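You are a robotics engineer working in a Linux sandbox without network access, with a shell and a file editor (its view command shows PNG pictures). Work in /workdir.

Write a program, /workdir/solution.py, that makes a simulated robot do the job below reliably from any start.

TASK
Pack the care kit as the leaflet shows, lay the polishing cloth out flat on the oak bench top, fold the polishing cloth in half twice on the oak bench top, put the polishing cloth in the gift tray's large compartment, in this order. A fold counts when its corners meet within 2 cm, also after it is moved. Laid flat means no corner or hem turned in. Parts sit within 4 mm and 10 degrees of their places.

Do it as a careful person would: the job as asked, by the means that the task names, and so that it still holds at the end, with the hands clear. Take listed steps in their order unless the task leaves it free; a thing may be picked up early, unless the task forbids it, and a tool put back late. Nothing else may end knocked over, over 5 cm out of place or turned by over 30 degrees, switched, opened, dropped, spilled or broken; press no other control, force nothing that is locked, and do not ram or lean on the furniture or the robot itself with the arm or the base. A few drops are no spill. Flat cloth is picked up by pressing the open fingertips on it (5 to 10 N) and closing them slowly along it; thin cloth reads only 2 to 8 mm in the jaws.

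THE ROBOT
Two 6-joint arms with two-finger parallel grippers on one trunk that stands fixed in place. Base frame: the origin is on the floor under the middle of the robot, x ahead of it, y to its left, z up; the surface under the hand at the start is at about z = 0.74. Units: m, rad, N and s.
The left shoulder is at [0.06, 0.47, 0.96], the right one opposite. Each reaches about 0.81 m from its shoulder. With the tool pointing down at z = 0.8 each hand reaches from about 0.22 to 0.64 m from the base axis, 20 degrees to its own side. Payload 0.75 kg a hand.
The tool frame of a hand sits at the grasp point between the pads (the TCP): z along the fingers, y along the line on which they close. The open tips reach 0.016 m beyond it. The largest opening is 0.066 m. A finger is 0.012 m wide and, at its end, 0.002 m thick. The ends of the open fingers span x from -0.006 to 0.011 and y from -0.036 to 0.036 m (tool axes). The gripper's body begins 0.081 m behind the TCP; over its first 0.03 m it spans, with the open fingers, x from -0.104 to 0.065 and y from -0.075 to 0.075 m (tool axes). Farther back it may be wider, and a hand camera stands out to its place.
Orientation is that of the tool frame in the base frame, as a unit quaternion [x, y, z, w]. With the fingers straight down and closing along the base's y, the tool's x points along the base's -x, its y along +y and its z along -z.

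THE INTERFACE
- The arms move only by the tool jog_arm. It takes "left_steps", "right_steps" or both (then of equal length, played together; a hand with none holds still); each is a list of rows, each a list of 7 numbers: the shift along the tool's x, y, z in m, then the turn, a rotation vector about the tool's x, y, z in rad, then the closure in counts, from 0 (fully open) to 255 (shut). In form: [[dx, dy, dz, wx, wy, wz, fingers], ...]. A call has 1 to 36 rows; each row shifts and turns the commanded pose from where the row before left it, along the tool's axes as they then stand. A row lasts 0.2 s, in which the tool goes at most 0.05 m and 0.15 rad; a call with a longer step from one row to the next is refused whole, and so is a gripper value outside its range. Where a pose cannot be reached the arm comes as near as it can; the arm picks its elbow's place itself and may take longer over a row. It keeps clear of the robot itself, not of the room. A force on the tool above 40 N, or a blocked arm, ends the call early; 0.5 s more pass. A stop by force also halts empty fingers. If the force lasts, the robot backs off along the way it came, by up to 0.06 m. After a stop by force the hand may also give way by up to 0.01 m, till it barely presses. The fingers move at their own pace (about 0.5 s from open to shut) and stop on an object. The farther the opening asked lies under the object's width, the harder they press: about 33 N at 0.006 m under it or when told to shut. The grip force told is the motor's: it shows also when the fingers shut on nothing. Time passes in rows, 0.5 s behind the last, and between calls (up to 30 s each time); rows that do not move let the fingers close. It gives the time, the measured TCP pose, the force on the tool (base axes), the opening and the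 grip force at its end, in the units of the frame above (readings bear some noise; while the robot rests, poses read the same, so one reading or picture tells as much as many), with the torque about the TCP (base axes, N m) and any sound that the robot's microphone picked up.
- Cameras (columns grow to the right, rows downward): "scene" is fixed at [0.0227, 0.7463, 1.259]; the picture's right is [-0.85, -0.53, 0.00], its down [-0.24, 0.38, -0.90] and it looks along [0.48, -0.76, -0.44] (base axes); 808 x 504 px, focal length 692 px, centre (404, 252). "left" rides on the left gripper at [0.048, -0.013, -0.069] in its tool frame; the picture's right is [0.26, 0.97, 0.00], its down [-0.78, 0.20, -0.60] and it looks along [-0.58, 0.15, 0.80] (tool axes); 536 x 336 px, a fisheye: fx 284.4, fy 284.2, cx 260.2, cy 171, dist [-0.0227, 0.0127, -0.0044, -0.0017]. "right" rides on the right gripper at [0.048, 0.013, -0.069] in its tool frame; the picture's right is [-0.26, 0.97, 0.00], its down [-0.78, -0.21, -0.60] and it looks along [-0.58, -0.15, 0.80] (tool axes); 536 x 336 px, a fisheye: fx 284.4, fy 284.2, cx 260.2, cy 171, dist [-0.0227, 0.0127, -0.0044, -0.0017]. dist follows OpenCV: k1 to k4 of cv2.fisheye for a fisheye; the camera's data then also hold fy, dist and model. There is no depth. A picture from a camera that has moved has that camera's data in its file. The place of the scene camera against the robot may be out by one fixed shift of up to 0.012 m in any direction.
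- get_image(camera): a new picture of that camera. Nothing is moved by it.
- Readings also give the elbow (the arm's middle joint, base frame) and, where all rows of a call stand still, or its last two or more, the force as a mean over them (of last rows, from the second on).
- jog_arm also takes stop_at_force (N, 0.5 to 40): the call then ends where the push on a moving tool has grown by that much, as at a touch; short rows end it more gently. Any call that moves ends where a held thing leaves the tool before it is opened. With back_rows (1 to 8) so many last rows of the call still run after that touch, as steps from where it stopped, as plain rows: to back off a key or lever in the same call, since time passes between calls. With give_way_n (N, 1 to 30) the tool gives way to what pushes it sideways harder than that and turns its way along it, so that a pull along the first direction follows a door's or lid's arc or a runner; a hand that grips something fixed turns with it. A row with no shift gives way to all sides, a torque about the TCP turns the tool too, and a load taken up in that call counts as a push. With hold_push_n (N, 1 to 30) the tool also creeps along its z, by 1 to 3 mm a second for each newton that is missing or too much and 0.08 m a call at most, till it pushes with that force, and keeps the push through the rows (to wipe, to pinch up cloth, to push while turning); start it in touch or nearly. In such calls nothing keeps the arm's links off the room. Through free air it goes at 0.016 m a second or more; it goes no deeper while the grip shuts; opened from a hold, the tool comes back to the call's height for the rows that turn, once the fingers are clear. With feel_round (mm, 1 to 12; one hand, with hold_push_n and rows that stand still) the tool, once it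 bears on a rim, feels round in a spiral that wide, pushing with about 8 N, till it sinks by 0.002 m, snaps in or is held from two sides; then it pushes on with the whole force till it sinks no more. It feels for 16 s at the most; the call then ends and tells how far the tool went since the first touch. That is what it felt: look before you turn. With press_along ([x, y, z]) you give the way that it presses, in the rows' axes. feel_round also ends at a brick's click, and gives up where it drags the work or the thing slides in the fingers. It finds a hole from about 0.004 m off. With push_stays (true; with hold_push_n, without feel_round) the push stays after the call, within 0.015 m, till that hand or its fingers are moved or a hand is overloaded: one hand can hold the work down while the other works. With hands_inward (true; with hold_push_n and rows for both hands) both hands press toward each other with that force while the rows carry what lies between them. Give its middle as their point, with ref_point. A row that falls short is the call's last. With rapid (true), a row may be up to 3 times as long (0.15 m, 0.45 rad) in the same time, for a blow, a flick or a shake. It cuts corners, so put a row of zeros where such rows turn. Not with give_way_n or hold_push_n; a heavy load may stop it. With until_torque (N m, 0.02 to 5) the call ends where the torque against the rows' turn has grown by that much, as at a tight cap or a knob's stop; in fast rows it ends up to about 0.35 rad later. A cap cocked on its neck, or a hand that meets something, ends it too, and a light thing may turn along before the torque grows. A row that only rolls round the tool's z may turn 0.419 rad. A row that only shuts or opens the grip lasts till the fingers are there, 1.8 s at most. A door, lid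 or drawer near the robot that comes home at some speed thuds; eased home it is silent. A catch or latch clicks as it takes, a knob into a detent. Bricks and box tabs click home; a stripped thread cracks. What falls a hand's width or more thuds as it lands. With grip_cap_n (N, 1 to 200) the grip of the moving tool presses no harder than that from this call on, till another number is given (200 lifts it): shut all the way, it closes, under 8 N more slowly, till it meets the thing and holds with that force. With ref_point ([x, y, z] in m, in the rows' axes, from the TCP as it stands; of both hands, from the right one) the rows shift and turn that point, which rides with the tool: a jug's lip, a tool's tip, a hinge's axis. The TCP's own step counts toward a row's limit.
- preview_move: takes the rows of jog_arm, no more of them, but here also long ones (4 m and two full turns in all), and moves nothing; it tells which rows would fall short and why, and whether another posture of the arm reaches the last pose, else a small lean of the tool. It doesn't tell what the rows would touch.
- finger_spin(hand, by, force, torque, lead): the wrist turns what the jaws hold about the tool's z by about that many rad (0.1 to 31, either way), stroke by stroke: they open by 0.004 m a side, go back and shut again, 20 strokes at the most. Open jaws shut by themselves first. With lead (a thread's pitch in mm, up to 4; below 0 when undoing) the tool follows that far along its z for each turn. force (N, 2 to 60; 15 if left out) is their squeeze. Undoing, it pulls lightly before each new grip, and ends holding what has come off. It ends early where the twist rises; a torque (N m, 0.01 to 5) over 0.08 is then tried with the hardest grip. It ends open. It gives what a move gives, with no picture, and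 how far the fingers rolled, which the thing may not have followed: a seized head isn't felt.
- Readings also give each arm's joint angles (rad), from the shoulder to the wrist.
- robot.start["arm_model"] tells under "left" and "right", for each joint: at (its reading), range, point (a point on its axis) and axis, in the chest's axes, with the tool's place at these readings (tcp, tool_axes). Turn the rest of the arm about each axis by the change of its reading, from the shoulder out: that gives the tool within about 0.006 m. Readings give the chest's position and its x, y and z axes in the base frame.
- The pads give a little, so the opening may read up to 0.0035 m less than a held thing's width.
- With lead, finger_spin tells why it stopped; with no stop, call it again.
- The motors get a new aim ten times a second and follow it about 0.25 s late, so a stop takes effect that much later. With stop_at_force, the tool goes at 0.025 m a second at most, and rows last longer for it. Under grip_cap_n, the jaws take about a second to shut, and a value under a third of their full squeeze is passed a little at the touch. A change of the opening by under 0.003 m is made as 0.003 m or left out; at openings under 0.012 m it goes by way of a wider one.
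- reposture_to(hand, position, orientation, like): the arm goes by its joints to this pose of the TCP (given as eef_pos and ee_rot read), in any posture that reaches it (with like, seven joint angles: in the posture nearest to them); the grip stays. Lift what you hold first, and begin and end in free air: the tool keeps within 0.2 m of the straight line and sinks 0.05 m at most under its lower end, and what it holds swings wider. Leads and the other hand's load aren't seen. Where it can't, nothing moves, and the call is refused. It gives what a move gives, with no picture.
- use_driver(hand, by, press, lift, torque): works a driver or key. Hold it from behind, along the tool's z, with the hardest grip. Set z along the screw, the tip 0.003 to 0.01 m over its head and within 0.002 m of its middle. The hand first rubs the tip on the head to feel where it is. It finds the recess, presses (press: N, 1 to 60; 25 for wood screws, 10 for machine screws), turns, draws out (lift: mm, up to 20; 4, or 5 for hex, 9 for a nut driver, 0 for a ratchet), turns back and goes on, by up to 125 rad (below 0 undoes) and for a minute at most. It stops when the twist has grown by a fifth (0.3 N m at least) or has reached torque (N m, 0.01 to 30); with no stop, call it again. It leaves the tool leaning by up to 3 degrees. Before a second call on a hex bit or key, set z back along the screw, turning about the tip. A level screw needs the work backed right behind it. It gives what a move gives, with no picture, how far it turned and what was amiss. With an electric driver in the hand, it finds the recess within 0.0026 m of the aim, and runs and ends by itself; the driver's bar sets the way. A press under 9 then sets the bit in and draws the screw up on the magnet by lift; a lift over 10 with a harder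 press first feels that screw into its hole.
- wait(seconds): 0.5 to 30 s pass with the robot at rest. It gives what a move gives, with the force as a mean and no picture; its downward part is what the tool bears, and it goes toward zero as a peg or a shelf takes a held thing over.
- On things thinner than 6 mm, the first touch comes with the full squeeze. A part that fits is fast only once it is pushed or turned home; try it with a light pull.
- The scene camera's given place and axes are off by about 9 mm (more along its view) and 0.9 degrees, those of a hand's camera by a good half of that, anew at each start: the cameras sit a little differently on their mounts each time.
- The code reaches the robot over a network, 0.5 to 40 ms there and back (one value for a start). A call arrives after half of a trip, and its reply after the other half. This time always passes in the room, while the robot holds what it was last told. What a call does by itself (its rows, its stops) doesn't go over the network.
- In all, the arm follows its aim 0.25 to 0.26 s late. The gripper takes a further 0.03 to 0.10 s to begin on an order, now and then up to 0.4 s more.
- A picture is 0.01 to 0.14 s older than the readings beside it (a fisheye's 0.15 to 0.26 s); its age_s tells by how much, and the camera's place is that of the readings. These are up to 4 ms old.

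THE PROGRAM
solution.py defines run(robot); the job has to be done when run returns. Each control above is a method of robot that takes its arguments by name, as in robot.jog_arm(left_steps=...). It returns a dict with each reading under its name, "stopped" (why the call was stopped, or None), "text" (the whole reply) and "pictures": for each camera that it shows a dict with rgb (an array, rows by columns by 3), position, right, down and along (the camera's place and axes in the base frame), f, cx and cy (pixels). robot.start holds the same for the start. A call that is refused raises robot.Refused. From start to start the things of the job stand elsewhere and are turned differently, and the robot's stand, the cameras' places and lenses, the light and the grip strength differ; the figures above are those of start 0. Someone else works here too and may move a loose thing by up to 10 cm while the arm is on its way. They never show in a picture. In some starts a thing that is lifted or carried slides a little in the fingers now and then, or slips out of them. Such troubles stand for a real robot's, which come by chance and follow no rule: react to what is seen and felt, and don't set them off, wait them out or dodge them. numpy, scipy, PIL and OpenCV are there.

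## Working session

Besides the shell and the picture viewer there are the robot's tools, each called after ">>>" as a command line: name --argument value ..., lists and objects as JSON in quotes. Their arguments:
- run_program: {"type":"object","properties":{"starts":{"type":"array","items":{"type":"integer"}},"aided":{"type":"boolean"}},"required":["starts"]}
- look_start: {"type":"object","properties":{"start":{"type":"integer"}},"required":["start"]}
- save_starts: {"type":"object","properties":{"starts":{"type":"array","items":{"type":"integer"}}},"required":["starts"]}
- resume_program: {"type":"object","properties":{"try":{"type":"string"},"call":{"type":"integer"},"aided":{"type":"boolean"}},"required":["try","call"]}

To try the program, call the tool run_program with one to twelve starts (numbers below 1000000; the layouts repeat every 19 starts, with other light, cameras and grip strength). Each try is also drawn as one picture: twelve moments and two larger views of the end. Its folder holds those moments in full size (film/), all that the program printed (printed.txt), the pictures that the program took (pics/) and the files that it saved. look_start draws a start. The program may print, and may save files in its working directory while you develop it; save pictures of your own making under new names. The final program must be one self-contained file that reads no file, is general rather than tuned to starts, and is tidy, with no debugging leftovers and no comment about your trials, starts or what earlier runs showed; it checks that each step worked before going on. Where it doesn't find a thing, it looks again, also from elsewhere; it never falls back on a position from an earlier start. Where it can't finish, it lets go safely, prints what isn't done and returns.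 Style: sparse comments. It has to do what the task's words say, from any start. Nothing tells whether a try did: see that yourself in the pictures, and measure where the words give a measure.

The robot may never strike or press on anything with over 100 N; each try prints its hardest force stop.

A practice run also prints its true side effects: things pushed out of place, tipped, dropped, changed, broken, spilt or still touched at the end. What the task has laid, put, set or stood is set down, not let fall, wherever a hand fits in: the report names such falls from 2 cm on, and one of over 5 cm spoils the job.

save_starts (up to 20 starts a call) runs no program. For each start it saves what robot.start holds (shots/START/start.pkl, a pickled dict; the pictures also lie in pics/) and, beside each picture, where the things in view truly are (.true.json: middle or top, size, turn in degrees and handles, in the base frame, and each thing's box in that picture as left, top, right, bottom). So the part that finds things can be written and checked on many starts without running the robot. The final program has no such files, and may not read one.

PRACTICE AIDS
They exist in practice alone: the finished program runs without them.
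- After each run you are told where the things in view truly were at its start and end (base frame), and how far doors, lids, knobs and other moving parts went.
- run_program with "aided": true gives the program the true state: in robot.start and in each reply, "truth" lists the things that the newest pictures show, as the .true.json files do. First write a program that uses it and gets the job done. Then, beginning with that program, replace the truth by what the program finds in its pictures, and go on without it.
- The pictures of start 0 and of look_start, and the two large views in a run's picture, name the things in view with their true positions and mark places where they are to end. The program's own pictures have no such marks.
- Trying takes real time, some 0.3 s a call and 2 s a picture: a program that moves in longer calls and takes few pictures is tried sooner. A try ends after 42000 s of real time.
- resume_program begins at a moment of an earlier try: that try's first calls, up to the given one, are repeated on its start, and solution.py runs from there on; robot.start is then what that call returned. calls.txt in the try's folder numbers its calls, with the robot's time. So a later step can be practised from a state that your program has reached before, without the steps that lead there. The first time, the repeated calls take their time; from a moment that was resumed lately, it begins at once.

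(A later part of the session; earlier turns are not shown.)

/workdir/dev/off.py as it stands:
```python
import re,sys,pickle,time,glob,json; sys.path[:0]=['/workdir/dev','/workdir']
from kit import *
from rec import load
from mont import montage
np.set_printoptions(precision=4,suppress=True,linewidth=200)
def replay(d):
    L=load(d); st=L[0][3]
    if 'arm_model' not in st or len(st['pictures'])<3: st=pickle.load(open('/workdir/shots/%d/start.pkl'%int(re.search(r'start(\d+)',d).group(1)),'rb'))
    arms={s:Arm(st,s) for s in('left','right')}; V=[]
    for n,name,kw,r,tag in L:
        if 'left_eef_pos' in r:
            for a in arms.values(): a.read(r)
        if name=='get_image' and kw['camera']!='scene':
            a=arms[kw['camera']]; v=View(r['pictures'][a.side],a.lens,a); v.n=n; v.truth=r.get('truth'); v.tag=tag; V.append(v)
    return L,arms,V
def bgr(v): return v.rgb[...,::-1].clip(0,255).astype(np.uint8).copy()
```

```bash
cd /workdir; cat src/l_folder.py
```

```text
class Hands:
    """The ways in which the hands take hold of cloth."""

    def __init__(self, rig):
        self.rig = rig

    def stances(self, arm, places, yaws, opening, give=0.0, floor=0.0, twist=0.0):
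        """Orientations, the best first, with which both fingertips can stand on the bench at the places."""
        options = [(0.5 * k + 1.5 * abs(turn) + abs(lean), yaw + turn, lean) for k, yaw in enumerate(yaws)
                   for turn in np.arange(-give, give + 0.01, 0.2) for lean in np.arange(-0.6, 0.91, 0.1)]
        for _, yaw, lean in sorted(options):
            R = downward(yaw, lean)
            poses = [tip_pose(place, floor + height, R @ rz(-k * twist)) for k, place in enumerate(places)
                     for height in (0.0, 0.03, 0.065)]
            joints = [arm.solve(*pose, 0.008) for pose in poses]
            if all(q is not None and q[4] > 0.12 for q in joints) and all(
                    self.rig.hand_gap(pose, opening, touch=("bench",)) > 0.007 for pose in poses):
                yield R

    def stance(self, *args, **options):
        for found in self.stances(*args, **options):
            return found
        raise Trouble("the hand has no room at the cloth")

    def side_by_side(self, holds, opening):
        """Brings both hands over their places, as upright as leaves room between them."""
        def options(arm):
            place, yaw = holds[arm]
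            return [(R[2, 2], R, [arm.solve(*tip_pose(place, h, R)) for h in (0, 0.065)])
                    for R in self.stances(arm, [place], [yaw], opening)]
        first, second = holds
        for a, b in sorted(itertools.product(options(first), options(second)), key=lambda pair: pair[0][0] + pair[1][0]):
            if all(self.rig.apart(first, p, q) > 0.016 for p, q in itertools.product(a[2], b[2])):
                facing = {first: a[1], second: b[1]}
                self.rig.park(second)
                for arm, R in facing.items():
                    self.hover(arm, holds[arm][0], R, 0.05, alone=False)
                return facing
        raise Trouble("the hands have no room side by side")

    def hover(self, arm, place, R, opening=OPEN, floor=0.0, alone=True):
        self.rig.go(arm, arm.solve(*tip_pose(place, floor + 0.065, R)), opening, alone=alone, still=1)

    def touch(self, arm, place, R, opening, floor=0.0):
        self.rig.move({arm: [tip_pose(place, floor + h, R) for h in (0.05, 0.016)]}, 0.08, opening=opening, trust=1)
        self.rig.move({arm: [tip_pose(place, floor + 0.003, R)]}, 0.04, trust=0)

    def recheck(self, arm, outline):
        if not outline.refresh(self.rig.look(arm)):
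            raise Trouble("the cloth has moved")

    @staticmethod
    def rows(arm, steps):
        rows = [arm.row(q, opening) for pose, opening in steps for q in [arm.solve(*pose)] if q is not None]
        if not rows:
            raise Trouble("a pose is out of reach")
        return rows

    def press(self, arm, steps, force):
        """Runs steps of pose and opening while the fingertips bear on the bench."""
        self.rig.push(arm, self.rows(arm, steps), force)

    def gather(self, arm, drift=0 * UP):
        """Shuts the fingers along the bench, the one toward `drift` staying put."""
        (p, R), opening = arm.aim(), arm.opening
        widths = [opening] * 2 + list(np.linspace(opening, 0, 2 + round(opening / 0.0055))) + [0, 0]
        self.press(arm, [((p + drift * (opening - width) / 2, R), width) for width in widths], 5)
        arm.opening = 0.0

    def pinch(self, arm, drift=0 * UP):
        """Gathers cloth between the fingers and tries the hold with a short lift."""
        self.gather(arm, drift)
        with contextlib.suppress(Stopped):
            self.lift(arm, rise=0.018, still=2)
            return self.holds(arm)
        return False

    @staticmethod
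    def holds(arm):
        return arm.opening == 0 and 0.0009 < arm.width < 0.025

    def let_go(self, *arms, opening=0.04, rise=0.07):
        self.rig.grip(arms, opening, 3)
        self.lift(*arms, rise=rise)

    def lift(self, *arms, rise=0.07, **options):
        poses = {arm: (arm.aim()[0] + rise * UP, arm.aim()[1]) for arm in arms}
        self.rig.move({arm: [(p, arm.leaning(p, R, 0.004))] for arm, (p, R) in poses.items()}, 0.12, **options)

    @staticmethod
    def over(arm, place, height, R):
        return tip_pose(place, height, arm.leaning(at(place, BENCH_Z + TIP + height), R))

    def smooth(self, arm, outline, corner):
        """Brushes out over a corner that stands up or is turned in, and presses it down."""
        way = unit(corner - outline.centre)
        start, end = corner - np.clip(0.035 + 2 * outline.misses(corner), 0.06, 0.11) * way, corner - 0.014 * way
        R = self.stance(arm, [start, end], [bearing(way) + k * math.pi / 2 for k in (0, 2, 1, 3)], 0.012, 0.4)
        self.hover(arm, start, R, 0.012)
        self.rig.move({arm: [tip_pose(start, 0.018, R)]}, 0.08, trust=1)
        self.rig.move({arm: [tip_pose(start + t * (end - start), h, R) for t, h in ((0.1, 0.007), (1, 0.005))]}, 0.05, trust=0)
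        self.press(arm, [(tip_pose(end, 0.002, R), 0.012)] * 4, 2)
        self.lift(arm)

    def drag(self, arm, start, end, twist):
        """Slides the cloth with the fingertips pressed on it."""
        yaw = bearing(start - arm.chain.shoulder) - twist / 2
        R = self.stance(arm, [start, end], [yaw, yaw + math.pi / 2, yaw - math.pi / 2], 0.012, 0.4, twist=twist)
        self.hover(arm, start, R, 0.012)
        self.touch(arm, start, R, 0.012)
        shares = np.r_[0, np.linspace(0, 1, int(norm(end - start) / 0.012) + 3), 1]
        self.press(arm, [(tip_pose(start + t * (end - start), 0.003, R @ rz(-t * twist)), 0.012) for t in shares], 2)
        self.lift(arm)


class Spreader(Hands):
    """Takes the cloth from its basket and lays it out flat beside the tray."""
    AHEAD, PATIENCE = heading(0), 1200

    def __init__(self, rig, tray, bench, basket, side):
        super().__init__(rig)
        self.tray, self.basket, self.side, self.out = tray, basket, side, heading(side * math.pi / 2)
        self.main = rig.left if side > 0 else rig.right
        self.helper, self.wall, self.front = rig.other(self.main), side * bench.sides[side], bench.front
        self.origin = (max(bench.front, 0.24) + 0.008) * self.AHEAD + (tray.footprint() @ self.out[:2]).max() * self.out
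        self.home = self.last_seen = self.spot(0.141, 0.168)
        self.tail, self.deadline = -self.AHEAD, rig.clock + self.PATIENCE

    def spot(self, ahead, aside):
        """A place, measured from where the tray's side meets the bench's front edge."""
        return self.origin + ahead * self.AHEAD + aside * self.out

    def axes(self, outline):
        ahead = heading(outline.yaw())
        return ahead, np.cross(UP, ahead) * self.side

    def views(self, place, distance=0.4, ways=((0.0, 0.1),)):
        """Pictures of a place, slanted in those of the given ways that the arm can manage."""
        arm, ray, views = self.main, unit([-0.42, 0.05 * self.side, 0.9]), []
        for toward, slant in ways:
            with contextlib.suppress(Trouble):
                q = viewpoint(self.rig, arm, at(place, BENCH_Z), distance, toward, slant, 0.4 * (toward - self.side), ray)
                self.rig.go(arm, q, OPEN, still=1)
                views.append(self.rig.look(arm))
        return views or sweep(self.rig, 0.32)

    def floor(self, place):
        """The height of what the cloth lies on at a place."""
        return (Tray.FLOOR - BENCH_Z) * (self.tray.compartment_gap(place) > 0)

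    def see(self, distance=0.4):
        self.rig.park(self.helper)
        ways, z = ((1.3, 0.45), (0, -0.1), (-1.3, 0.45)), BENCH_Z + 0.002 + self.floor(self.last_seen)
        views = self.views(self.last_seen, distance, ways)
        outline = Outline(views, z)
        if outline.share < 0.04:
            outline = Outline(sweep(self.rig, 0.32), z)
            if outline.share >= 0.04:
                views = self.views(outline.centre, distance, ways)
                outline = Outline(views, z)
        for _ in range(3):
            if len(outline.hidden) > 10:
                views += self.views(outline.hidden[len(outline.hidden) // 2], distance)
                outline = Outline(views, z)
        if outline.share < 0.04:
            raise Trouble("the cloth is nowhere to be seen")
        self.last_seen = outline.centre
        return outline

    def see_basket(self):
        near, facing = self.basket.place, self.basket.yaw
        basket = Basket.find(self.views(near, 0.4, ((1.0, 0.45), (-0.5, 0.2))), near, facing)
        if basket is None:
            views = sweep(self.rig, 0.38)
            for ahead, aside in itertools.product((0.2, 0.42), (0.2, 0.42)):
                basket = basket or Basket.find(views, self.spot(ahead, aside), facing)
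        if basket is None:
            raise Trouble("the basket is nowhere to be seen")
        self.basket, self.rig.room["basket"] = basket, basket.solids()
        return basket

    def move_basket(self, goal):
        """Slides the basket by its near wall; turns it where there is room."""
        def hold(place, yaw):
            return self.over(arm, place - Basket.RIM.mean() * heading(yaw), 0.035, downward(yaw - self.side * math.pi / 2))
        arm = self.main
        for _ in range(5):
            basket = self.see_basket()
            if norm(basket.place - goal.place) < 0.015 and abs(basket.yaw - goal.yaw) < 0.12:
                return
            p, R = hold(basket.place, basket.yaw)
            self.rig.go(arm, arm.solve(p - 0.06 * R[:, 2], R), 0.03)
            self.rig.move({arm: [(p, R)]}, 0.08)
            self.rig.grip([arm], 0.0, 4)
            if self.holds(arm):
                path = []
                for t in np.linspace(0, 1, 7)[1:]:
                    step = Basket(basket.place + t * (goal.place - basket.place), basket.yaw + t * (goal.yaw - basket.yaw))
                    excess = (step.footprint() @ self.out[:2]).max() + 0.012 - self.wall
                    path.append(hold(step.place - (t < 1) * max(0.0, excess) * self.out, step.yaw))
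                with contextlib.suppress(Stopped):
                    self.rig.move({arm: path}, 0.08)
                yaw = bearing(-arm.pose()[1][:, 0]) + self.side * math.pi / 2
                self.basket = Basket(at(arm.tips(), 0) + Basket.RIM.mean() * heading(yaw), yaw)
                self.rig.room["basket"] = self.basket.solids()
            self.rig.grip([arm], 0.024, 3)
            self.lift(arm, rise=0.06)
        raise Trouble("the basket cannot be moved")

    def draw_out(self):
        """Pinches the cloth at the basket's wall and draws it over that wall, so that two corners trail behind."""
        arm, leave = self.main, -self.out
        self.move_basket(Basket(self.spot(0.19, 0.49), 0.0))
        middle, R = self.basket.place - 0.02 * self.AHEAD, downward(bearing(leave), 0.4)
        # The hand backs off as it comes down, or it would stub the corner that hangs below it.
        path = ((0.06, 0, 0.13, 0.4), (0.135, 0, 0.14, 0.4), (0.24, 0, 0.11, 0.5), (0.405, -0.01, 0.1, 0.65), (0.405, -0.005, 0.08, 0.65),
                (0.385, 0.015, 0.06, 0.65), (0.36, 0.035, 0.035, 0.6))
        for depth in (0.06, 0.05, 0.04):
            self.hover(arm, middle + depth * leave, R, 0.04, 0.03)
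            self.touch(arm, middle + depth * leave, R, 0.04, 0.007)
            if self.pinch(arm):
                self.last_seen, self.tail = middle + 0.3 * leave, -2 * leave
                self.rig.move({arm: [self.over(arm, middle + far * leave + ahead * self.AHEAD, height, downward(bearing(leave), lean))
                                     for far, ahead, height, lean in path]}, 0.1)
                self.let_go(arm, rise=0.09)
                return self.see_basket()
            self.let_go(arm)
        raise Trouble("the cloth cannot be pinched in the basket")

    def turn(self, outline, to, by):
        """Slides and turns the cloth under the open fingertips."""
        arm, yaw = self.main, bearing(outline.centre - self.main.chain.shoulder) - by / 2
        self.hover(arm, outline.centre, downward(yaw))
        self.touch(arm, outline.centre, downward(yaw), OPEN)
        count = int(max(abs(by) / 0.09, norm(to - outline.centre) / 0.012)) + 3
        self.press(arm, [(tip_pose(outline.centre + t * (to - outline.centre), 0.003, downward(yaw + t * by)), OPEN)
                         for t in np.r_[0, np.linspace(0, 1, count), 1]], 3)
        self.lift(arm)
        self.last_seen, self.tail = to, rz(0.8 * by) @ self.tail

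    def take_middle(self, place):
        """Pinches the cloth with both fingers on it, at a place or as near to it as there is room."""
        arm, yaw, floor = self.main, -self.side * math.pi / 2, self.floor(place)
        for step, way in itertools.product((0.0, 0.015, 0.03), np.arange(4) * math.pi / 2):
            for R in self.stances(arm, [place + step * heading(way)], [yaw, 0.0], 0.04, 0.8, floor):
                self.hover(arm, place + step * heading(way), R, 0.04, 0.03)
                self.touch(arm, place + step * heading(way), R, 0.04, floor + 0.002)
                if self.pinch(arm):
                    return
                raise Trouble("the cloth cannot be pinched")
        raise Trouble("the hand has no room at the cloth")

    def make_way(self, poses):
        """Moves the helping hand, with its hold on the cloth, as little as leaves the other one room for some poses."""
        arm, rig, joints = self.helper, self.rig, [self.main.solve(*pose) for pose in poses]

        def clear(q):
            return min(rig.apart(arm, q, other) for other in joints) > 0.02 and norm(arm.pose(q)[0] - poses[0][0]) > 0.11
        if clear(arm.goal):
            return
        options = itertools.product(np.arange(0, 0.15, 0.02), (0.03, 0.05, 0.07, 0.1), (0.4, 0.7, 1.0))
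        for aside, height, lean in sorted(options, key=lambda o: math.hypot(o[0], o[1]) + 0.02 * o[2]):
            R = rot(np.cross(self.out, UP) * lean) @ arm.upright()
            path = [(arm.aim()[0] + 0.025 * UP, arm.aim()[1]), self.over(arm, arm.tips() - aside * self.out, height, R)]
            track = arm.track([(p, arm.leaning(p, R, 0.004)) for p, R in path], pieces=6)
            if track and clear(track[-1]) and all(q[4] > 0.1 and rig.arm_gap(arm, q) > 0.015 for q in track[5:]):
                return rig.follow({arm: track}, 0.1)
        raise Trouble("the hands have no room side by side")

    def take_hem(self, arm, outline, place, inward, yaw, least=0.022, alone=True):
        """Pinches a hem with one finger on the cloth and one beside it; `place()` finds the spot in the outline."""
        def middle():
            return outline.hem(place(), -inward) + (bite - 0.007) / 2 * inward
        for bite in least + np.array([0, 0.002, 0.003, 0.005, 0.009, 0.014]):
            opening, aim = bite + 0.007, middle()
            R = rot(np.cross(inward, UP) * 0.03) @ self.stance(arm, [aim], [yaw], opening, 0.2)
            if not alone:
                self.make_way([tip_pose(aim, height, R) for height in (0.0, 0.03, 0.065)])
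            self.hover(arm, aim, R, 0.05, alone=alone)
            if not outline.refresh(self.rig.look(arm)) and alone:
                raise Trouble("the cloth has moved")
            if norm(middle() - aim) < 0.025:
                self.touch(arm, middle(), R, opening)
                if self.pinch(arm, inward):
                    return
                self.let_go(arm, opening=0.02, rise=0.03)
        raise Trouble("the cloth's hem cannot be pinched")

    def trail(self):
        """Lets the cloth hang from one hand and draws it out along the bench, away from the robot."""
        arm, start, end = self.main, self.spot(0.04, 0.12), self.spot(0.34, 0.22)
        here, R = arm.tips(), downward(bearing(end - start) - self.side * math.pi / 2)
        self.rig.move({arm: [self.over(arm, here, 0.2, arm.aim()[1]), self.over(arm, here, 0.42, arm.upright())]}, 0.18)
        self.rig.follow({arm: [arm.solve(*self.over(arm, start, 0.4, R))]}, 0.15, still=3)
        self.rig.move({arm: [self.over(arm, start + (end - start) * share, height, R)
                             for share, height in ((0, 0.28), (0.75, 0.06), (1, 0.035), (1, 0.012))]}, 0.15)
        self.let_go(arm)
        self.last_seen, self.tail = end + 0.14 * unit(start - end), unit(start - end)

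    def lay(self, width):
        """Lets the cloth hang between both hands and draws it onto the bench toward the robot."""
        a, b = (at(arm.tips(), 0) for arm in (self.helper, self.main))
        reach = max(x for x in np.arange(0, 0.33, 0.005) if norm(self.spot(x, 0.07) - at(self.helper.chain.shoulder, 0)) < 0.745)
        far, near = self.spot(reach, 0.07 + width / 2), self.spot(max(0.24 - self.origin[0], reach - 0.3), 0.09 + width / 2)
        turn, up, down = wrap(bearing(self.out) - bearing(b - a)), {}, {}
        for arm, sign in ((self.helper, -1), (self.main, 1)):
            def pose(place, height, share=1.0, lean=0.0):
                spin = np.clip(turn, arm.goal[5] - 2.4, arm.goal[5] + 2.4)
                R = rot(np.cross(UP, sign * unit(b - a)) * 0.2) @ arm.upright()
                return self.over(arm, place, height, ry(lean) @ rz(share * spin) @ blend(arm.aim()[1], R, min(1.0, 2 * share)))
            up[arm] = []
            for t in np.linspace(0, 1, 6):
                half = sign * (t * width + (1 - t) * max(norm(b - a), 0.16)) / 2 * heading(bearing(b - a) + t * turn)
                middle = a + unit(b - a) * max(norm(b - a), 0.16) / 2
                up[arm].append(pose((1 - t) * middle + t * (far - 0.1 * self.AHEAD) + half, min(0.32, 0.1 + 0.7 * t), t))
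            up[arm].append(pose(far + half, 0.3))
            down[arm] = [pose(far + (near - far) * share + half, height, 1, 0.2 * lean) for share, height, lean in
                         ((0, 0.255, 0), (0.36, 0.15, 0), (0.72, 0.05, 0.7), (1, 0.03, 1), (1, 0.01, 1))]
        self.rig.move(up, 0.15, still=3)
        self.rig.move(down, 0.15)
        # The fingers leave toward the robot, which wipes out the hem that was rolled up between them.
        self.rig.grip(down, 0.014, 2)
        self.rig.move({arm: [(p - 0.022 * self.AHEAD + rise * UP, R) for rise in (0, 0.07)] for arm in down for p, R in [arm.aim()]}, 0.06)
        self.last_seen, self.tail = near + 0.12 * self.AHEAD, -self.AHEAD
        outline = self.see()
        self.tow(outline, outline.centre + (self.spot(0.36, 0) - outline.extreme(self.AHEAD)) @ self.AHEAD * self.AHEAD, -outline.yaw())

    def tow(self, outline, to, by=0.0):
        """Slides the cloth's middle to a place, pulling where the cloth swings round by about the angle wanted."""
        way, length = unit(to - outline.centre), norm(to - outline.centre)
        arms = outline.inside(0.035) - outline.centre
        arms = arms[arms @ way > 0.45 * (arms @ way).max()]
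        radii, before = np.linalg.norm(arms, axis=1), np.arctan2(np.cross(way, arms)[:, 2], arms @ way)
        turns = 2 * np.arctan(np.tan(before / 2) * np.exp(-length * radii / (radii ** 2 + 0.013 * outline.share))) - before
        best = np.argmin(np.abs(turns - by) - 1.5 * arms @ way)
        self.drag(self.main, outline.centre + arms[best], to + rz(turns[best]) @ arms[best], turns[best])
        self.last_seen, self.tail = to, rz(turns[best]) @ self.tail

    def clear_place(self, outline, to, by=0.0):
        """The nearest place for the cloth's middle that keeps it on the bench and off the tray when turned."""
        points = to + np.vstack([(outline.points - outline.centre) @ rz(t * by).T for t in (0.5, 0.75, 1)]) - self.origin
        return to + max(0.0, 0.002 - (points @ self.AHEAD).min()) * self.AHEAD + max(0.0, 0.02 - (points @ self.out).min()) * self.out

    def unroll(self, outline):
        """Draws the cloth away from where it falls short, which rolls out what is tucked under it."""
        ahead, aside = outline.shortfall()[1] @ np.column_stack([self.AHEAD, self.out])
        legs = [self.spot(0.185 - 0.04 * np.sign(ahead), 0.41), self.home + 0.008 * self.AHEAD]
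        if aside > 0:
            legs = [self.spot(0.185 + 0.03 * np.sign(ahead), 0.41), self.spot(0.195 - 0.03 * np.sign(ahead), 0.19)]
        self.tow(outline, legs[0], -outline.yaw())
        outline = self.see()
        self.tow(outline, self.clear_place(outline, legs[1], -outline.yaw()), -outline.yaw())

    def pluck(self, outline, way, inset):
        """Lifts the far hem beside a corner whose tip is tucked under, so that the tip springs out."""
        arm, ahead = self.main, self.axes(outline)[0]
        corner = outline.corner(ahead, way)
        self.take_hem(arm, outline, lambda: corner - inset * way, -ahead, bearing(ahead) + self.side * math.pi / 2)
        for pose in [self.over(arm, arm.tips(), height, arm.aim()[1]) for height in (0.06, 0.012)]:
            self.rig.move({arm: [pose]}, 0.1, still=2)
        self.let_go(arm, opening=0.025)
        self.smooth(arm, outline, corner)

    def grips(self, outline):
        """The two corners, the helping hand's first, that most likely end one hem; None if there are no such."""
        def chance(pair):
            return pair[0].chance(self.tail) * pair[1].chance(self.tail) * (1 + outline.is_hem(*pair))
        pair = max((p for p in itertools.combinations(outline.corners, 2)
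                    if 0.06 < norm(p[0].place - p[1].place) < 0.295 and chance(p) > 0.3), key=chance, default=None)
        return pair[::-1] if pair and np.cross(pair[0].spoke, pair[1].spoke)[2] * self.side > 0 else pair

    def bring(self, outline, corner, by):
        """Turns the cloth by about an angle, and slides a corner of it toward where the helping hand reaches."""
        def goal(turn):
            return self.clear_place(outline, near - rz(turn) @ corner.spoke, turn)
        near, there = self.spot(0.05, 0.06), self.spot(0.19, 0.4 if (outline.centre - self.origin) @ self.out < 0.3 else 0.19)
        if outline.share > 0.62 and abs(by) > 0.35:
            self.tow(outline, self.clear_place(outline, there, np.clip(by, -0.7, 0.7)), by)
        else:
            turn = min(by + np.linspace(-0.35, 0.35, 15), key=lambda t: norm(goal(t) + rz(t) @ corner.spoke - near) + 0.03 * abs(t - by))
            self.turn(outline, goal(turn), 1.1 * turn)

    def open_out(self, outline):
        """Hangs the cloth from the best hold that its outline offers, and lays it down again."""
        for k in range(8):
            pair = self.grips(outline)
            if pair is None:
                break
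            first, second = pair
            self.tail = 2 * unit(first.spoke + second.spoke)
            ahead, aside = (first.place - self.origin) @ np.column_stack([self.AHEAD, self.out])
            by = wrap(bearing(self.out + 0.25 * self.AHEAD) - bearing(second.place - first.place))
            if 0.005 < ahead < 0.11 + 0.01 * k and 0.015 < aside < 0.085 + 0.01 * k and abs(by) < 0.45:
                return self.lay(self.take_pair(outline, first, second))
            self.bring(outline, first, by)
            outline = self.see()
        place, inward = outline.straight_edge(sorted(outline.corners, key=lambda c: -c.chance(self.tail))[:2])
        self.take_hem(self.main, outline, lambda: place, inward, wrap(2 * bearing(inward) + math.pi) / 2, least=0.031)
        return self.trail()

    def take_pair(self, outline, first, second):
        """Takes a hem at both its corners; gives how far apart the hands may go."""
        width = np.clip(norm(second.place - first.place) + 0.015, 0.23, 0.268) if outline.is_hem(first, second) else 0.268
        for arm, corner, other in ((self.helper, first, second), (self.main, second, first)):
            toward, inset = unit(other.place - corner.place), 0.022 if corner.angle > 1.25 else 0.028
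            along = unit(max(corner.legs, key=lambda leg: leg @ toward) + 0.4 * toward)
            inward = np.cross(along, UP) * np.sign(np.cross(along, UP) @ sum(corner.legs))
            place = functools.partial(outline.beside, corner, inset * along)
            self.take_hem(arm, outline, place, inward, bearing(along), alone=arm is self.helper)
            width -= inset
        return width

    def spread(self, in_reach, shake_out):
        """Works the cloth until it lies flat, squarely in front of both hands."""
        parked, unrolled, smoothed, failures = Basket(self.spot(0.47, 0.45), 0.0), 0.0, 0, 2 * shake_out
        insets = [0.044, 0.055, 0.049]
        while self.rig.clock < self.deadline:
            outline = self.see()
            ahead, out = self.axes(outline)
            try:
                tucked = [way for way in (-out, out) if outline.share > 0.88 and outline.blunt(ahead, way)]
                if outline.covers(self.basket.place) or outline.overlap(self.basket) > 0.5:
                    self.draw_out()
                elif failures % 3 == 2 or max(outline.overlap(self.basket), outline.overlap(self.tray)) > 0.02:
                    self.take_middle((outline.extreme(heading(failures)) + outline.centre) / 2)
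                    self.trail()
                elif norm(self.basket.place - parked.place) > 0.05:
                    self.move_basket(parked)
                elif (outline.extreme(-self.AHEAD) - self.origin) @ self.AHEAD < -0.009:
                    self.tow(outline, self.clear_place(outline, self.home) + 0.015 * self.AHEAD)
                elif tucked and insets:
                    self.pluck(outline, tucked[0], insets.pop())
                elif outline.share > 0.88 and outline.curled() and smoothed < 2 - outline.flat():
                    smoothed += 1
                    for corner in outline.curled():
                        self.smooth(self.main, outline, corner)
                elif outline.flat():
                    if norm(self.home - outline.centre) < 0.02 and in_reach(outline):
                        return outline
                    if abs(outline.yaw()) > 0.1 + 2.5 * norm(self.home - outline.centre):
                        self.unroll(outline)
                    else:
                        self.tow(outline, self.home + 0.006 * unit(self.home - outline.centre), -outline.yaw() - 0.03 * self.side)
                elif outline.share > max(0.65, unrolled + 0.02):
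                    unrolled, smoothed = outline.share, min(smoothed, 1)
                    self.unroll(outline)
                else:
                    unrolled, smoothed = 0.0, 0
                    self.open_out(outline)
                failures = 0
            except Trouble:
                failures += 1
                self.recover()
        raise Trouble("the cloth does not lie flat")

    def recover(self):
        """Sets down whatever of the cloth the hands hold and raises them."""
        for arm in (self.helper, self.main):
            with contextlib.suppress(Trouble):
                holders = [a for a in self.rig.arms if self.holds(a)]
                if holders == [arm] and arm.tips()[2] > BENCH_Z + 0.025:
                    self.rig.park(self.rig.other(arm))
                    if arm is self.main:
                        self.trail()
                    else:
                        heights = (max(0.06, arm.tips()[2] - BENCH_Z - 0.05), 0.012)
                        self.rig.move({arm: [self.over(arm, self.spot(0.13, 0.09), h, arm.upright()) for h in heights]}, 0.12)
            with contextlib.suppress(Trouble):
                if arm.opening == 0 or arm.tips()[2] < BENCH_Z + 0.05:
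                    self.let_go(arm, opening=0.03)
```

```bash
cd /workdir/dev; cat ev.py; for s in 236 241 246; do echo == $s; awk '/lay@/{f=1} f' ../runs/202_start$s/log.txt | cut -c1-210 | head -48 | grep -v "hover\|touch@" | head -40; done
```

```text
"""ev.py cols scale RUN starts(a,b) 'pattern:offs[:which]' ... : pictures relative to the last picture before a log line"""
from off import *
import re
ims=[];lab=[]
for k in sys.argv[4].split(','):
    d='/workdir/runs/%s_start%s'%(sys.argv[3],k); P=[(n,r['pictures']) for n,name,kw,r,tag in load(d) if name=='get_image']
    for spec in sys.argv[5:]:
        pat,offs,*w=spec.split(':'); N=[int(l.split()[0]) for l in open(d+'/log.txt') if re.search(pat,l)]
        if not N: continue
        i=max(i for i,(n,_) in enumerate(P) if n<=N[int(w[0]) if w else -1])
        for o in map(int,offs.split(',')):
            n,ps=P[min(i+o,len(P)-1)]
            for c,p in ps.items():
                im=p['rgb'][...,::-1]; im=cv2.resize(im[60:250,430:733],(536,336)) if c=='scene' else im
                ims.append((255*(im/255)**.75).astype(np.uint8)); lab.append('%s:%d'%(k,n))
montage(ims,'/workdir/tmp/m.png',int(sys.argv[1]),float(sys.argv[2]),lab)
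== 236
 379  615     lay@363   w14.3/11.3 [[607,-363,2],[610,-86,4],[336,-81,6],[328,-348,2]] 1.00
 379  615    open_out@336   w14.3/11.3 [[607,-363,2],[610,-86,4],[336,-81,6],[328,-348,2]] 1.00
 385  623    see@379  share 0.94 c[473, -219] short 14  w14.3/65.9 [[607,-363,2],[610,-86,4],[336,-81,6],[328,-348,2]] 1.00
 390  633    tow@385   w14.3/11.5 [[557,-312,2],[529,-41,4],[253,-63,6],[279,-331,1]] 0.99
 396  642    see@390  share 0.94 c[405, -185] short 12  w14.3/65.9 [[557,-312,2],[529,-41,4],[253,-63,6],[279,-331,1]] 0.99
 396  642   spread@277  share 0.94 c[405, -185] short 12  w14.3/65.9 [[557,-312,2],[529,-41,4],[253,-63,6],[279,-331,1]] 0.99
 407  671    take_midline@396   w2.1/1.9 [[539,-311,1],[507,-36,4],[273,-67,6],[311,-337,3]] 0.85
 408  671    pinched
 412  683    release [300, -76, 13] [531, -70, 12] [[566,-169,1],[288,-194,1],[290,-195,6],[563,-178,2]] 0.47
 414  685   first_fold@396   w25.2/24.8 [[566,-173,1],[287,-194,1],[290,-196,6],[562,-183,4]] 0.50
 421  700   see@414  share 0.48 c[423, -128] short 79  w25.2/65.9 [[566,-173,1],[287,-194,1],[290,-196,6],[562,-183,4]] 0.50
 421  700   F1 [[4, 10, -3], [-3, 2, -5]]
 421  700   size [146, 282] 0.48 
 426  710     turn@421   w25.2/65.9 [[615,-217,1],[336,-232,1],[339,-234,7],[612,-228,3]] 0.49
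 432  718     see@426  share 0.46 c[471, -172] short 87  w25.2/65.9 [[615,-217,1],[336,-232,1],[339,-234,7],[612,-228,3]] 0.49
 432  718    shift@421  share 0.46 c[471, -172] short 87  w25.2/65.9 [[615,-217,1],[336,-232,1],[339,-234,7],[612,-228,3]] 0.49
 433  721     take_fold@433 RAISED Uneven('the first fold is uneven')
 433  721    take_end@432 RAISED Uneven('the first fold is uneven')
 433  721   second_fold@421 RAISED Uneven('the first fold is uneven')
 433  721   recover@433   w25.2/65.9 [[615,-217,1],[336,-232,1],[339,-234,7],[612,-228,3]] 0.49
 439  730   see@433  share 0.46 c[473, -172] short 85  w25.2/65.9 [[615,-217,1],[336,-232,1],[339,-234,7],[612,-228,3]] 0.49
 445  741    see@439  share 0.46 c[472, -173] short 88  w25.2/65.9 [[615,-217,1],[336,-232,1],[339,-234,7],[612,-228,3]] 0.49
 450  754     turn@445   w25.2/65.9 [[430,-337,1],[292,-95,1],[291,-98,7],[420,-338,3]] 0.50
 456  763     see@450  share 0.46 c[410, -185] short 87  w25.2/65.9 [[430,-337,1],[292,-95,1],[291,-98,7],[420,-338,3]] 0.50
 463  776      pinch left True 2.1 [-14, 21, 10]
 463  776     take_hem@456 left  w2.1/65.9 [[427,-335,1],[296,-98,1],[309,-97,16],[413,-335,3]] 0.48
 470  789      pinch right True 2.3 [2, -16, -2]
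 470  789     take_hem@463 right  w2.1/2.3 [[425,-338,1],[296,-98,1],[310,-97,16],[428,-320,19]] 0.45
 481  819      see@474  share 0.76 c[354, -205] short 34  w14.3/65.9 [[466,-347,1],[467,-71,4],[233,-72,-53],[255,-330,-42]] 0.83
 486  830      tow@481   w14.3/12.2 [[616,-344,1],[614,-66,4],[339,-69,9],[343,-334,1]] 0.98
 486  830     lay@470   w14.3/12.2 [[616,-344,1],[614,-66,4],[339,-69,9],[343,-334,1]] 0.98
 486  830    open_out@445   w14.3/12.2 [[616,-344,1],[614,-66,4],[339,-69,9],[343,-334,1]] 0.98
 492  838    see@486  share 0.92 c[480, -202] short 15  w14.3/65.9 [[616,-344,1],[614,-66,4],[339,-69,9],[343,-334,1]] 0.98
 497  849    smooth@492 right  w14.3/11.5 [[616,-344,1],[614,-66,4],[339,-69,9],[340,-336,1]] 0.98
 503  861    see@497  share 0.93 c[479, -203] short 13  w14.3/65.9 [[616,-344,1],[614,-66,4],[339,-69,9],[340,-336,1]] 0.98
 508  872    tow@503   w14.3/11.5 [[544,-322,1],[535,-47,4],[258,-54,10],[270,-324,1]] 0.98
 514  881    see@508  share 0.93 c[402, -184] short 14  w14.3/65.9 [[544,-322,1],[535,-47,4],[258,-54,10],[270,-324,1]] 0.98
 514  881   spread@439  share 0.93 c[402, -184] short 14  w14.3/65.9 [[544,-322,1],[535,-47,4],[258,-54,10],[270,-324,1]] 0.98
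 525  911    take_midline@514   w2.5/2.1 [[517,-329,1],[521,-50,4],[276,-49,8],[276,-322,1]] 0.88
 526  911    pinched
== 241
 323  543     lay@307   w14.1/12.0 [[606,-344,1],[595,-67,3],[322,-76,5],[330,-339,7]] 0.99
 323  543    open_out@280   w14.1/12.0 [[606,-344,1],[595,-67,3],[322,-76,5],[330,-339,7]] 0.99
 331  555    see@323  share 0.93 c[464, -208] short 12  w14.1/65.9 [[606,-344,1],[595,-67,3],[322,-76,5],[330,-339,7]] 0.99
 336  565    tow@331   w14.1/12.2 [[548,-323,1],[534,-54,3],[255,-61,5],[272,-330,7]] 0.99
 344  577    see@336  share 0.94 c[400, -192] short 12  w14.1/65.9 [[548,-323,1],[534,-54,3],[255,-61,5],[272,-330,7]] 0.99
 344  577   spread@227  share 0.94 c[400, -192] short 12  w14.1/65.9 [[548,-323,1],[534,-54,3],[255,-61,5],[272,-330,7]] 0.99
 355  613    take_midline@344   w2.5/2.5 [[529,-325,1],[517,-51,3],[273,-65,3],[299,-336,6]] 0.86
 356  613    pinched
 360  624    release [295, -79, 14] [528, -74, 11] [[551,-190,2],[273,-195,1],[281,-197,6],[552,-189,7]] 0.48
 362  627   first_fold@344   w24.8/24.8 [[552,-191,2],[273,-195,1],[281,-198,5],[553,-189,7]] 0.51
 371  644   see@362  share 0.49 c[414, -132] short 77  w24.8/65.5 [[552,-191,2],[273,-195,1],[281,-198,5],[553,-189,7]] 0.51
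 371  644   F1 [[-1, -2, -5], [-8, 3, -4]]
 371  644   size [146, 281] 0.49 
 376  653     turn@371   w24.8/65.5 [[610,-237,2],[330,-236,1],[337,-240,5],[611,-234,7]] 0.51
 382  661     see@376  share 0.49 c[470, -177] short 79  w24.8/65.5 [[610,-237,2],[330,-236,1],[337,-240,5],[611,-234,7]] 0.51
 382  661    shift@371  share 0.49 c[470, -177] short 79  w24.8/65.5 [[610,-237,2],[330,-236,1],[337,-240,5],[611,-234,7]] 0.51
 385  669     take_fold@383 RAISED Uneven('the first fold is uneven')
 385  669    take_end@382 RAISED Uneven('the first fold is uneven')
 385  669   second_fold@371 RAISED Uneven('the first fold is uneven')
 385  669   recover@385   w39.9/65.5 [[610,-237,2],[330,-236,1],[337,-240,5],[611,-234,7]] 0.51
 392  681   see@385  share 0.48 c[471, -177] short 79  w39.9/65.5 [[610,-237,2],[330,-236,1],[337,-240,5],[611,-234,7]] 0.51
 398  692    see@392  share 0.48 c[471, -178] short 79  w39.9/65.5 [[610,-237,2],[330,-236,1],[337,-240,5],[611,-234,7]] 0.51
 403  705     turn@398   w39.9/65.5 [[417,-351,2],[285,-106,1],[285,-114,5],[420,-351,7]] 0.52
 409  715     see@403  share 0.48 c[407, -200] short 79  w39.9/65.5 [[417,-351,2],[285,-106,1],[285,-114,5],[420,-351,7]] 0.52
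 416  728      pinch left True 2.1 [-11, 19, 6]
 416  728     take_hem@409 left  w2.1/65.5 [[417,-351,2],[293,-111,1],[306,-110,14],[420,-351,7]] 0.50
 423  740      pinch right True 1.9 [11, -16, 12]
 423  740     take_hem@416 right  w2.1/1.9 [[418,-351,1],[293,-111,1],[306,-110,14],[440,-340,33]] 0.49
 434  765      see@427  share 0.94 c[363, -233] short 14  w13.7/65.7 [[506,-368,1],[498,-94,2],[222,-101,-10],[229,-370,4]] 0.98
 439  776      tow@434   w13.7/11.8 [[608,-368,1],[607,-92,2],[331,-93,9],[334,-365,5]] 1.00
 439  776     lay@423   w13.7/11.8 [[608,-368,1],[607,-92,2],[331,-93,9],[334,-365,5]] 1.00
 439  776    open_out@398   w13.7/11.8 [[608,-368,1],[607,-92,2],[331,-93,9],[334,-365,5]] 1.00
 447  787    see@439  share 0.95 c[468, -230] short 14  w13.7/65.9 [[608,-368,1],[607,-92,2],[331,-93,9],[334,-365,5]] 1.00
 452  798    tow@447   w13.7/11.3 [[544,-327,1],[536,-53,2],[258,-57,8],[269,-332,5]] 1.00
 460  810    see@452  share 0.95 c[399, -192] short 12  w13.7/65.9 [[544,-327,1],[536,-53,2],[258,-57,8],[269,-332,5]] 1.00
 460  810   spread@392  share 0.95 c[399, -192] short 12  w13.7/65.9 [[544,-327,1],[536,-53,2],[258,-57,8],[269,-332,5]] 1.00
 471  841    take_midline@460   w2.1/2.5 [[526,-329,1],[522,-54,2],[276,-60,5],[292,-336,5]] 0.88
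 472  841    pinched
 476  853    release [294, -76, 16] [529, -77, 10] [[548,-195,2],[269,-190,1],[276,-194,7],[552,-192,5]] 0.49
 478  860   first_fold@460   w25.0/24.8 [[545,-196,2],[268,-191,1],[274,-196,7],[550,-194,5]] 0.52
== 246
 341  557     lay@323   w13.7/11.5 [[606,-354,1],[604,-79,4],[329,-78,9],[328,-343,8]] 1.00
 341  557    open_out@296   w13.7/11.5 [[606,-354,1],[604,-79,4],[329,-78,9],[328,-343,8]] 1.00
 349  568    see@341  share 0.95 c[466, -208] short 12  w13.7/65.5 [[606,-354,1],[604,-79,4],[329,-78,9],[328,-343,8]] 1.00
 354  579    tow@349   w13.7/12.2 [[544,-318,1],[527,-49,4],[249,-59,7],[265,-327,8]] 1.00
 362  591    see@354  share 0.95 c[393, -183] short 12  w13.7/65.9 [[544,-318,1],[527,-49,4],[249,-59,7],[265,-327,8]] 1.00
 362  591   spread@243  share 0.95 c[393, -183] short 12  w13.7/65.9 [[544,-318,1],[527,-49,4],[249,-59,7],[265,-327,8]] 1.00
 373  623    take_midline@362   w2.2/1.8 [[530,-320,1],[506,-45,4],[268,-66,5],[302,-334,8]] 0.85
 374  623    pinched
 378  635    release [291, -73, 15] [523, -66, 13] [[562,-172,1],[284,-194,1],[282,-194,6],[554,-183,10]] 0.49
 380  638   first_fold@362   w24.8/25.2 [[572,-158,1],[296,-192,1],[295,-194,7],[564,-176,6]] 0.51
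 389  656   see@380  share 0.48 c[426, -119] short 78  w24.8/65.9 [[572,-158,1],[296,-192,1],[295,-194,7],[564,-176,6]] 0.51
 389  656   F1 [[8, 18, -5], [1, 2, -6]]
 389  656   size [148, 282] 0.48 
 394  666     turn@389   w24.8/65.9 [[617,-217,1],[339,-231,1],[337,-233,7],[608,-234,6]] 0.51
 400  674     see@394  share 0.49 c[473, -168] short 76  w24.8/65.9 [[617,-217,1],[339,-231,1],[337,-233,7],[608,-234,6]] 0.51
 400  674    shift@389  share 0.49 c[473, -168] short 76  w24.8/65.9 [[617,-217,1],[339,-231,1],[337,-233,7],[608,-234,6]] 0.51
 404  683        near left tray 2
 406  687     take_fold@401 left  w2.2/65.9 [[617,-217,1],[340,-235,1],[339,-238,7],[608,-234,7]] 0.51
 413  704     take_corners@408   w2.2/2.5 [[610,-218,1],[337,-239,7],[335,-240,10],[600,-234,7]] 0.48
 413  704    take_end@400   w2.2/2.5 [[610,-218,1],[337,-239,7],[335,-240,10],[600,-234,7]] 0.48
 423  719    release [422, -101, 21] [400, -191, 17] [[434,-222,1],[411,-226,26],[417,-224,22],[422,-233,8]] 0.26
 426  730   second_fold@389   w18.0/18.4 [[433,-222,1],[415,-220,8],[425,-221,6],[426,-229,6]] 0.26
 433  743   see@426  share 0.25 c[375, -147] short 110  w18.0/65.9 [[433,-222,1],[415,-220,8],[425,-221,6],[426,-229,6]] 0.26
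 433  743   F2 [[-8, 1, 5], [-7, -7, 5], [-18, 2, 7]] 18 19
 433  743   size [140, 159] 0.25 
 437  753   pat@433   w18.0/6.1 [[433,-224,1],[415,-222,8],[424,-223,6],[425,-231,5]] 0.27
 438  753   PAT [[-8, -7, 4], [-9, 1, 5], [-18, 2, 7]] 18 19
 447  771     turn@442   w18.0/65.9 [[317,-323,1],[315,-305,8],[316,-314,6],[309,-317,6]] 0.26
 453  779     see@447  share 0.26 c[381, -247] short 100  w18.0/65.9 [[317,-323,1],[315,-305,8],[316,-314,6],[309,-317,6]] 0.26
 453  779    shift@442  share 0.26 c[381, -247] short 100  w18.0/65.9 [[317,-323,1],[315,-305,8],[316,-314,6],[309,-317,6]] 0.26
 458  788    take_fold@453 right  w18.0/4.0 [[317,-323,1],[316,-303,8],[316,-315,6],[309,-318,5]] 0.26
 461  796   stow@438   w18.0/29.9 [[322,3,6],[318,24,13],[322,10,11],[316,7,11]] 0.26
 467  804   see@461  share 0.27 c[389, 77] short 103  w18.0/65.9 [[322,3,6],[318,24,13],[322,10,11],[316,7,11]] 0.26
 467  804   IN [[0, 7, 5], [-6, 4, 5], [-4, 21, 7]] 21 22
 467  804   size [150, 158] 0.27 gap 7
 471  814   pat@467   w18.0/5.0 [[322,2,6],[317,22,13],[322,10,11],[316,6,10]] 0.26
 477  823   see@471  share 0.27 c[388, 77] short 100  w18.0/65.9 [[322,2,6],[317,22,13],[322,10,11],[316,6,10]] 0.26
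 477  823   IN [[-6, 4, 4], [0, 8, 5], [-5, 20, 7]] 21 22
 477  823   size [144, 156] 0.27 gap 7
 477  823  finish@239   w18.0/65.9 [[322,2,6],[317,22,13],[322,10,11],[316,6,10]] 0.26
```

```bash
cd /workdir/dev; awk '/lay@/{f=1} f' ../runs/202_start243/log.txt | cut -c1-190 | head -75; python3 ev.py 4 .8 202 243 'lay@:1,2,3:0' 'smooth@:1,2,3,4:0' 'pluck@:1,2,3,4:0' 'smooth@:1,2,3:-1'
```

```text
 366  623     lay@348   w13.7/11.8 [[609,-364,1],[566,-127,2],[330,-89,1],[334,-356,10]] 0.99
 366  623    open_out@310   w13.7/11.8 [[609,-364,1],[566,-127,2],[330,-89,1],[334,-356,10]] 0.99
 374  634    see@366  share 0.95 c[472, -221] short 29  w13.7/65.9 [[609,-364,1],[566,-127,2],[330,-89,1],[334,-356,10]] 0.99
 381  645      pinch right True 1.8 [-36, 16, -6]
 381  645     take_hem@374 right  w13.7/1.8 [[618,-355,1],[559,-117,1],[341,-81,1],[339,-351,10]] 0.95
 390  664     smooth@385 right  w13.7/11.3 [[633,-340,1],[596,-97,2],[360,-61,1],[358,-329,10]] 0.99
 390  664    pluck@374   w13.7/11.3 [[633,-340,1],[596,-97,2],[360,-61,1],[358,-329,10]] 0.99
 396  672    see@390  share 0.96 c[498, -195] short 26  w13.7/65.7 [[633,-340,1],[596,-97,2],[360,-61,1],[358,-329,10]] 0.99
 396  672     take_hem@396 RAISED Trouble('the hand has no room at the cloth')
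 396  672    pluck@396 RAISED Trouble('the hand has no room at the cloth')
 396  672    recover@396   w13.7/65.7 [[633,-340,1],[596,-97,2],[360,-61,1],[358,-329,10]] 0.99
 402  683    see@396  share 0.95 c[498, -195] short 30  w13.7/65.7 [[633,-340,1],[596,-97,2],[360,-61,1],[358,-329,10]] 0.99
 402  683     take_hem@402 RAISED Trouble('the hand has no room at the cloth')
 402  683    pluck@402 RAISED Trouble('the hand has no room at the cloth')
 402  683    recover@402   w13.7/65.7 [[633,-340,1],[596,-97,2],[360,-61,1],[358,-329,10]] 0.99
 408  694    see@402  share 0.95 c[498, -195] short 30  w13.7/65.7 [[633,-340,1],[596,-97,2],[360,-61,1],[358,-329,10]] 0.99
 414  712     pinch right True 2.2 [-56, 69, -17]
 414  712    take_middle@408   w13.7/2.2 [[631,-331,1],[583,-93,2],[376,-61,1],[354,-324,9]] 0.92
 419  726    trail@414   w13.7/40.2 [[359,-211,1],[443,-171,43],[555,-156,6],[405,-215,13]] 0.38
 425  734    see@419  share 0.35 c[498, -217] short 104  w13.7/65.9 [[359,-211,1],[443,-171,43],[555,-156,6],[405,-215,13]] 0.38
 430  747     turn@425   w13.7/65.9 [[404,-330,1],[345,-263,44],[308,-152,5],[397,-288,13]] 0.39
 436  756     see@430  share 0.35 c[388, -202] short 107  w13.7/65.9 [[404,-330,1],[345,-263,44],[308,-152,5],[397,-288,13]] 0.39
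 444  771      pinch left True 2.7 [-18, -36, 17]
 444  771     take_hem@436 left  w2.7/65.9 [[404,-329,1],[344,-258,43],[318,-146,31],[398,-288,13]] 0.36
 452  784      pinch right True 2.0 [22, 7, -10]
 452  784     take_hem@444 right  w2.7/2.0 [[411,-326,1],[331,-242,47],[333,-133,59],[401,-289,13]] 0.36
 465  814      see@456  share 0.42 c[305, -232] short 120  w14.1/65.9 [[272,-366,2],[285,-237,1],[215,-160,0],[435,-270,10]] 0.45
 470  826      tow@465   w14.1/11.8 [[370,-350,1],[396,-204,1],[414,-127,11],[598,-300,11]] 0.57
 470  826     lay@452   w14.1/11.8 [[370,-350,1],[396,-204,1],[414,-127,11],[598,-300,11]] 0.57
 470  826    open_out@425   w14.1/11.8 [[370,-350,1],[396,-204,1],[414,-127,11],[598,-300,11]] 0.57
 476  834    see@470  share 0.54 c[466, -219] short 110  w14.1/65.5 [[370,-350,1],[396,-204,1],[414,-127,11],[598,-300,11]] 0.57
 481  848     turn@476   w14.1/65.5 [[303,-245,2],[434,-122,1],[489,-83,15],[485,-336,3]] 0.57
 487  858     see@481  share 0.53 c[450, -187] short 121  w14.1/65.5 [[303,-245,2],[434,-122,1],[489,-83,15],[485,-336,3]] 0.57
 492  870     turn@487   w14.1/65.5 [[299,-114,1],[474,-103,2],[534,-107,14],[376,-307,5]] 0.55
 498  879     see@492  share 0.51 c[443, -161] short 112  w14.1/65.5 [[299,-114,1],[474,-103,2],[534,-107,14],[376,-307,5]] 0.55
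 506  894      pinch left True 2.7 [-21, 5, 1]
 506  894     take_hem@498 left  w2.7/65.5 [[325,-110,12],[472,-103,3],[534,-106,14],[371,-305,9]] 0.54
 514  907      pinch right True 1.8 [-9, -25, 16]
 514  907     take_hem@506 right  w2.5/1.8 [[327,-98,18],[471,-104,2],[531,-110,11],[377,-288,37]] 0.50
 525  933      see@518  share 0.72 c[353, -209] short 46  w13.9/65.9 [[235,-112,-55],[418,-98,24],[450,-338,9],[239,-326,-65]] 0.78
 530  945      tow@525   w13.9/11.8 [[327,-116,2],[557,-97,24],[606,-331,9],[333,-330,1]] 0.90
 530  945     lay@514   w13.9/11.8 [[327,-116,2],[557,-97,24],[606,-331,9],[333,-330,1]] 0.90
 530  945    open_out@476   w13.9/11.8 [[327,-116,2],[557,-97,24],[606,-331,9],[333,-330,1]] 0.90
 536  954    see@530  share 0.87 c[476, -210] short 38  w13.9/65.9 [[327,-116,2],[557,-97,24],[606,-331,9],[333,-330,1]] 0.90
 541  967    tow@536   w13.9/12.2 [[274,-312,2],[507,-311,24],[536,-552,10],[264,-538,1]] 0.94
 547  981    see@541  share 0.90 c[418, -421] short 31  w13.9/65.5 [[274,-312,2],[507,-311,24],[536,-552,10],[264,-538,1]] 0.94
 552  994    tow@547   w13.9/12.2 [[272,-126,2],[499,-93,24],[547,-327,9],[275,-334,1]] 0.92
 558 1002    see@552  share 0.89 c[417, -207] short 31  w13.9/65.9 [[272,-126,2],[499,-93,24],[547,-327,9],[275,-334,1]] 0.92
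 563 1013    smooth@558 right  w13.9/11.9 [[272,-126,2],[499,-93,24],[547,-327,9],[275,-334,1]] 0.92
 568 1023    smooth@563 right  w13.9/11.9 [[272,-121,1],[503,-93,24],[556,-332,7],[280,-339,1]] 0.93
 573 1034    smooth@568 right  w13.9/11.9 [[288,-110,1],[527,-63,29],[572,-312,7],[296,-323,1]] 0.94
 578 1045    smooth@573 right  w13.9/11.9 [[279,-97,2],[521,-59,29],[561,-308,8],[286,-313,1]] 0.94
 584 1054    see@578  share 0.91 c[430, -184] short 25  w13.9/65.9 [[279,-97,2],[521,-59,29],[561,-308,8],[286,-313,1]] 0.94
 589 1065    smooth@584 right  w13.9/12.2 [[279,-97,2],[521,-59,29],[561,-308,8],[286,-312,1]] 0.94
 594 1075    smooth@589 right  w13.9/12.2 [[281,-96,2],[523,-61,29],[570,-311,7],[294,-319,1]] 0.95
 599 1085    smooth@594 right  w13.9/12.2 [[283,-97,1],[540,-39,22],[570,-310,7],[294,-319,1]] 0.96
 604 1096    smooth@599 right  w13.9/12.2 [[282,-96,1],[540,-39,22],[570,-310,7],[294,-319,1]] 0.96
 610 1105    see@604  share 0.92 c[437, -187] short 34  w13.9/65.5 [[282,-96,1],[540,-39,22],[570,-310,7],[294,-319,1]] 0.96
 615 1119    tow@610   w13.9/12.2 [[346,-314,1],[607,-292,23],[602,-565,7],[329,-537,1]] 0.95
 621 1130    see@615  share 0.91 c[487, -425] short 24  w13.9/65.5 [[346,-314,1],[607,-292,23],[602,-565,7],[329,-537,1]] 0.95
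 626 1143    tow@621   w13.9/11.3 [[280,-91,1],[537,-70,22],[533,-340,7],[259,-314,1]] 0.95
 632 1151    see@626  share 0.92 c[416, -200] short 24  w13.9/65.5 [[280,-91,1],[537,-70,22],[533,-340,7],[259,-314,1]] 0.95
 637 1163    smooth@632 right  w13.9/11.3 [[280,-91,1],[537,-70,22],[533,-340,7],[259,-314,1]] 0.95
 642 1173    smooth@637 right  w13.9/11.3 [[280,-91,1],[537,-70,22],[535,-340,7],[261,-315,1]] 0.94
 647 1183    smooth@642 right  w13.9/11.3 [[280,-92,1],[542,-65,21],[536,-339,7],[261,-315,1]] 0.96
 652 1193    smooth@647 right  w13.9/11.3 [[279,-91,1],[542,-65,21],[536,-339,7],[261,-315,1]] 0.96
 658 1202    see@652  share 0.93 c[419, -199] short 25  w13.9/65.7 [[279,-91,1],[542,-65,21],[536,-339,7],[261,-315,1]] 0.96
 665 1216      pinch left True 2.7 [-5, 2, -9]
 665 1216     take_hem@658 left  w2.7/65.7 [[302,-93,6],[531,-61,21],[533,-332,8],[258,-308,1]] 0.92
 673 1229      pinch right True 2.1 [-18, -19, 2]
 673 1229     take_hem@665 right  w2.7/2.1 [[302,-90,18],[532,-64,21],[525,-337,7],[277,-304,26]] 0.89
 684 1255      see@677  share 0.75 c[357, -250] short 40  w14.1/65.9 [[233,-153,-45],[456,-116,19],[449,-389,8],[239,-366,-65]] 0.81
 689 1266      tow@684   w14.1/11.9 [[339,-147,2],[600,-113,19],[596,-386,8],[324,-363,1]] 0.95
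 689 1266     lay@673   w14.1/11.9 [[339,-147,2],[600,-113,19],[596,-386,8],[324,-363,1]] 0.95
 689 1266    open_out@658   w14.1/11.9 [[339,-147,2],[600,-113,19],[596,-386,8],[324,-363,1]] 0.95
```

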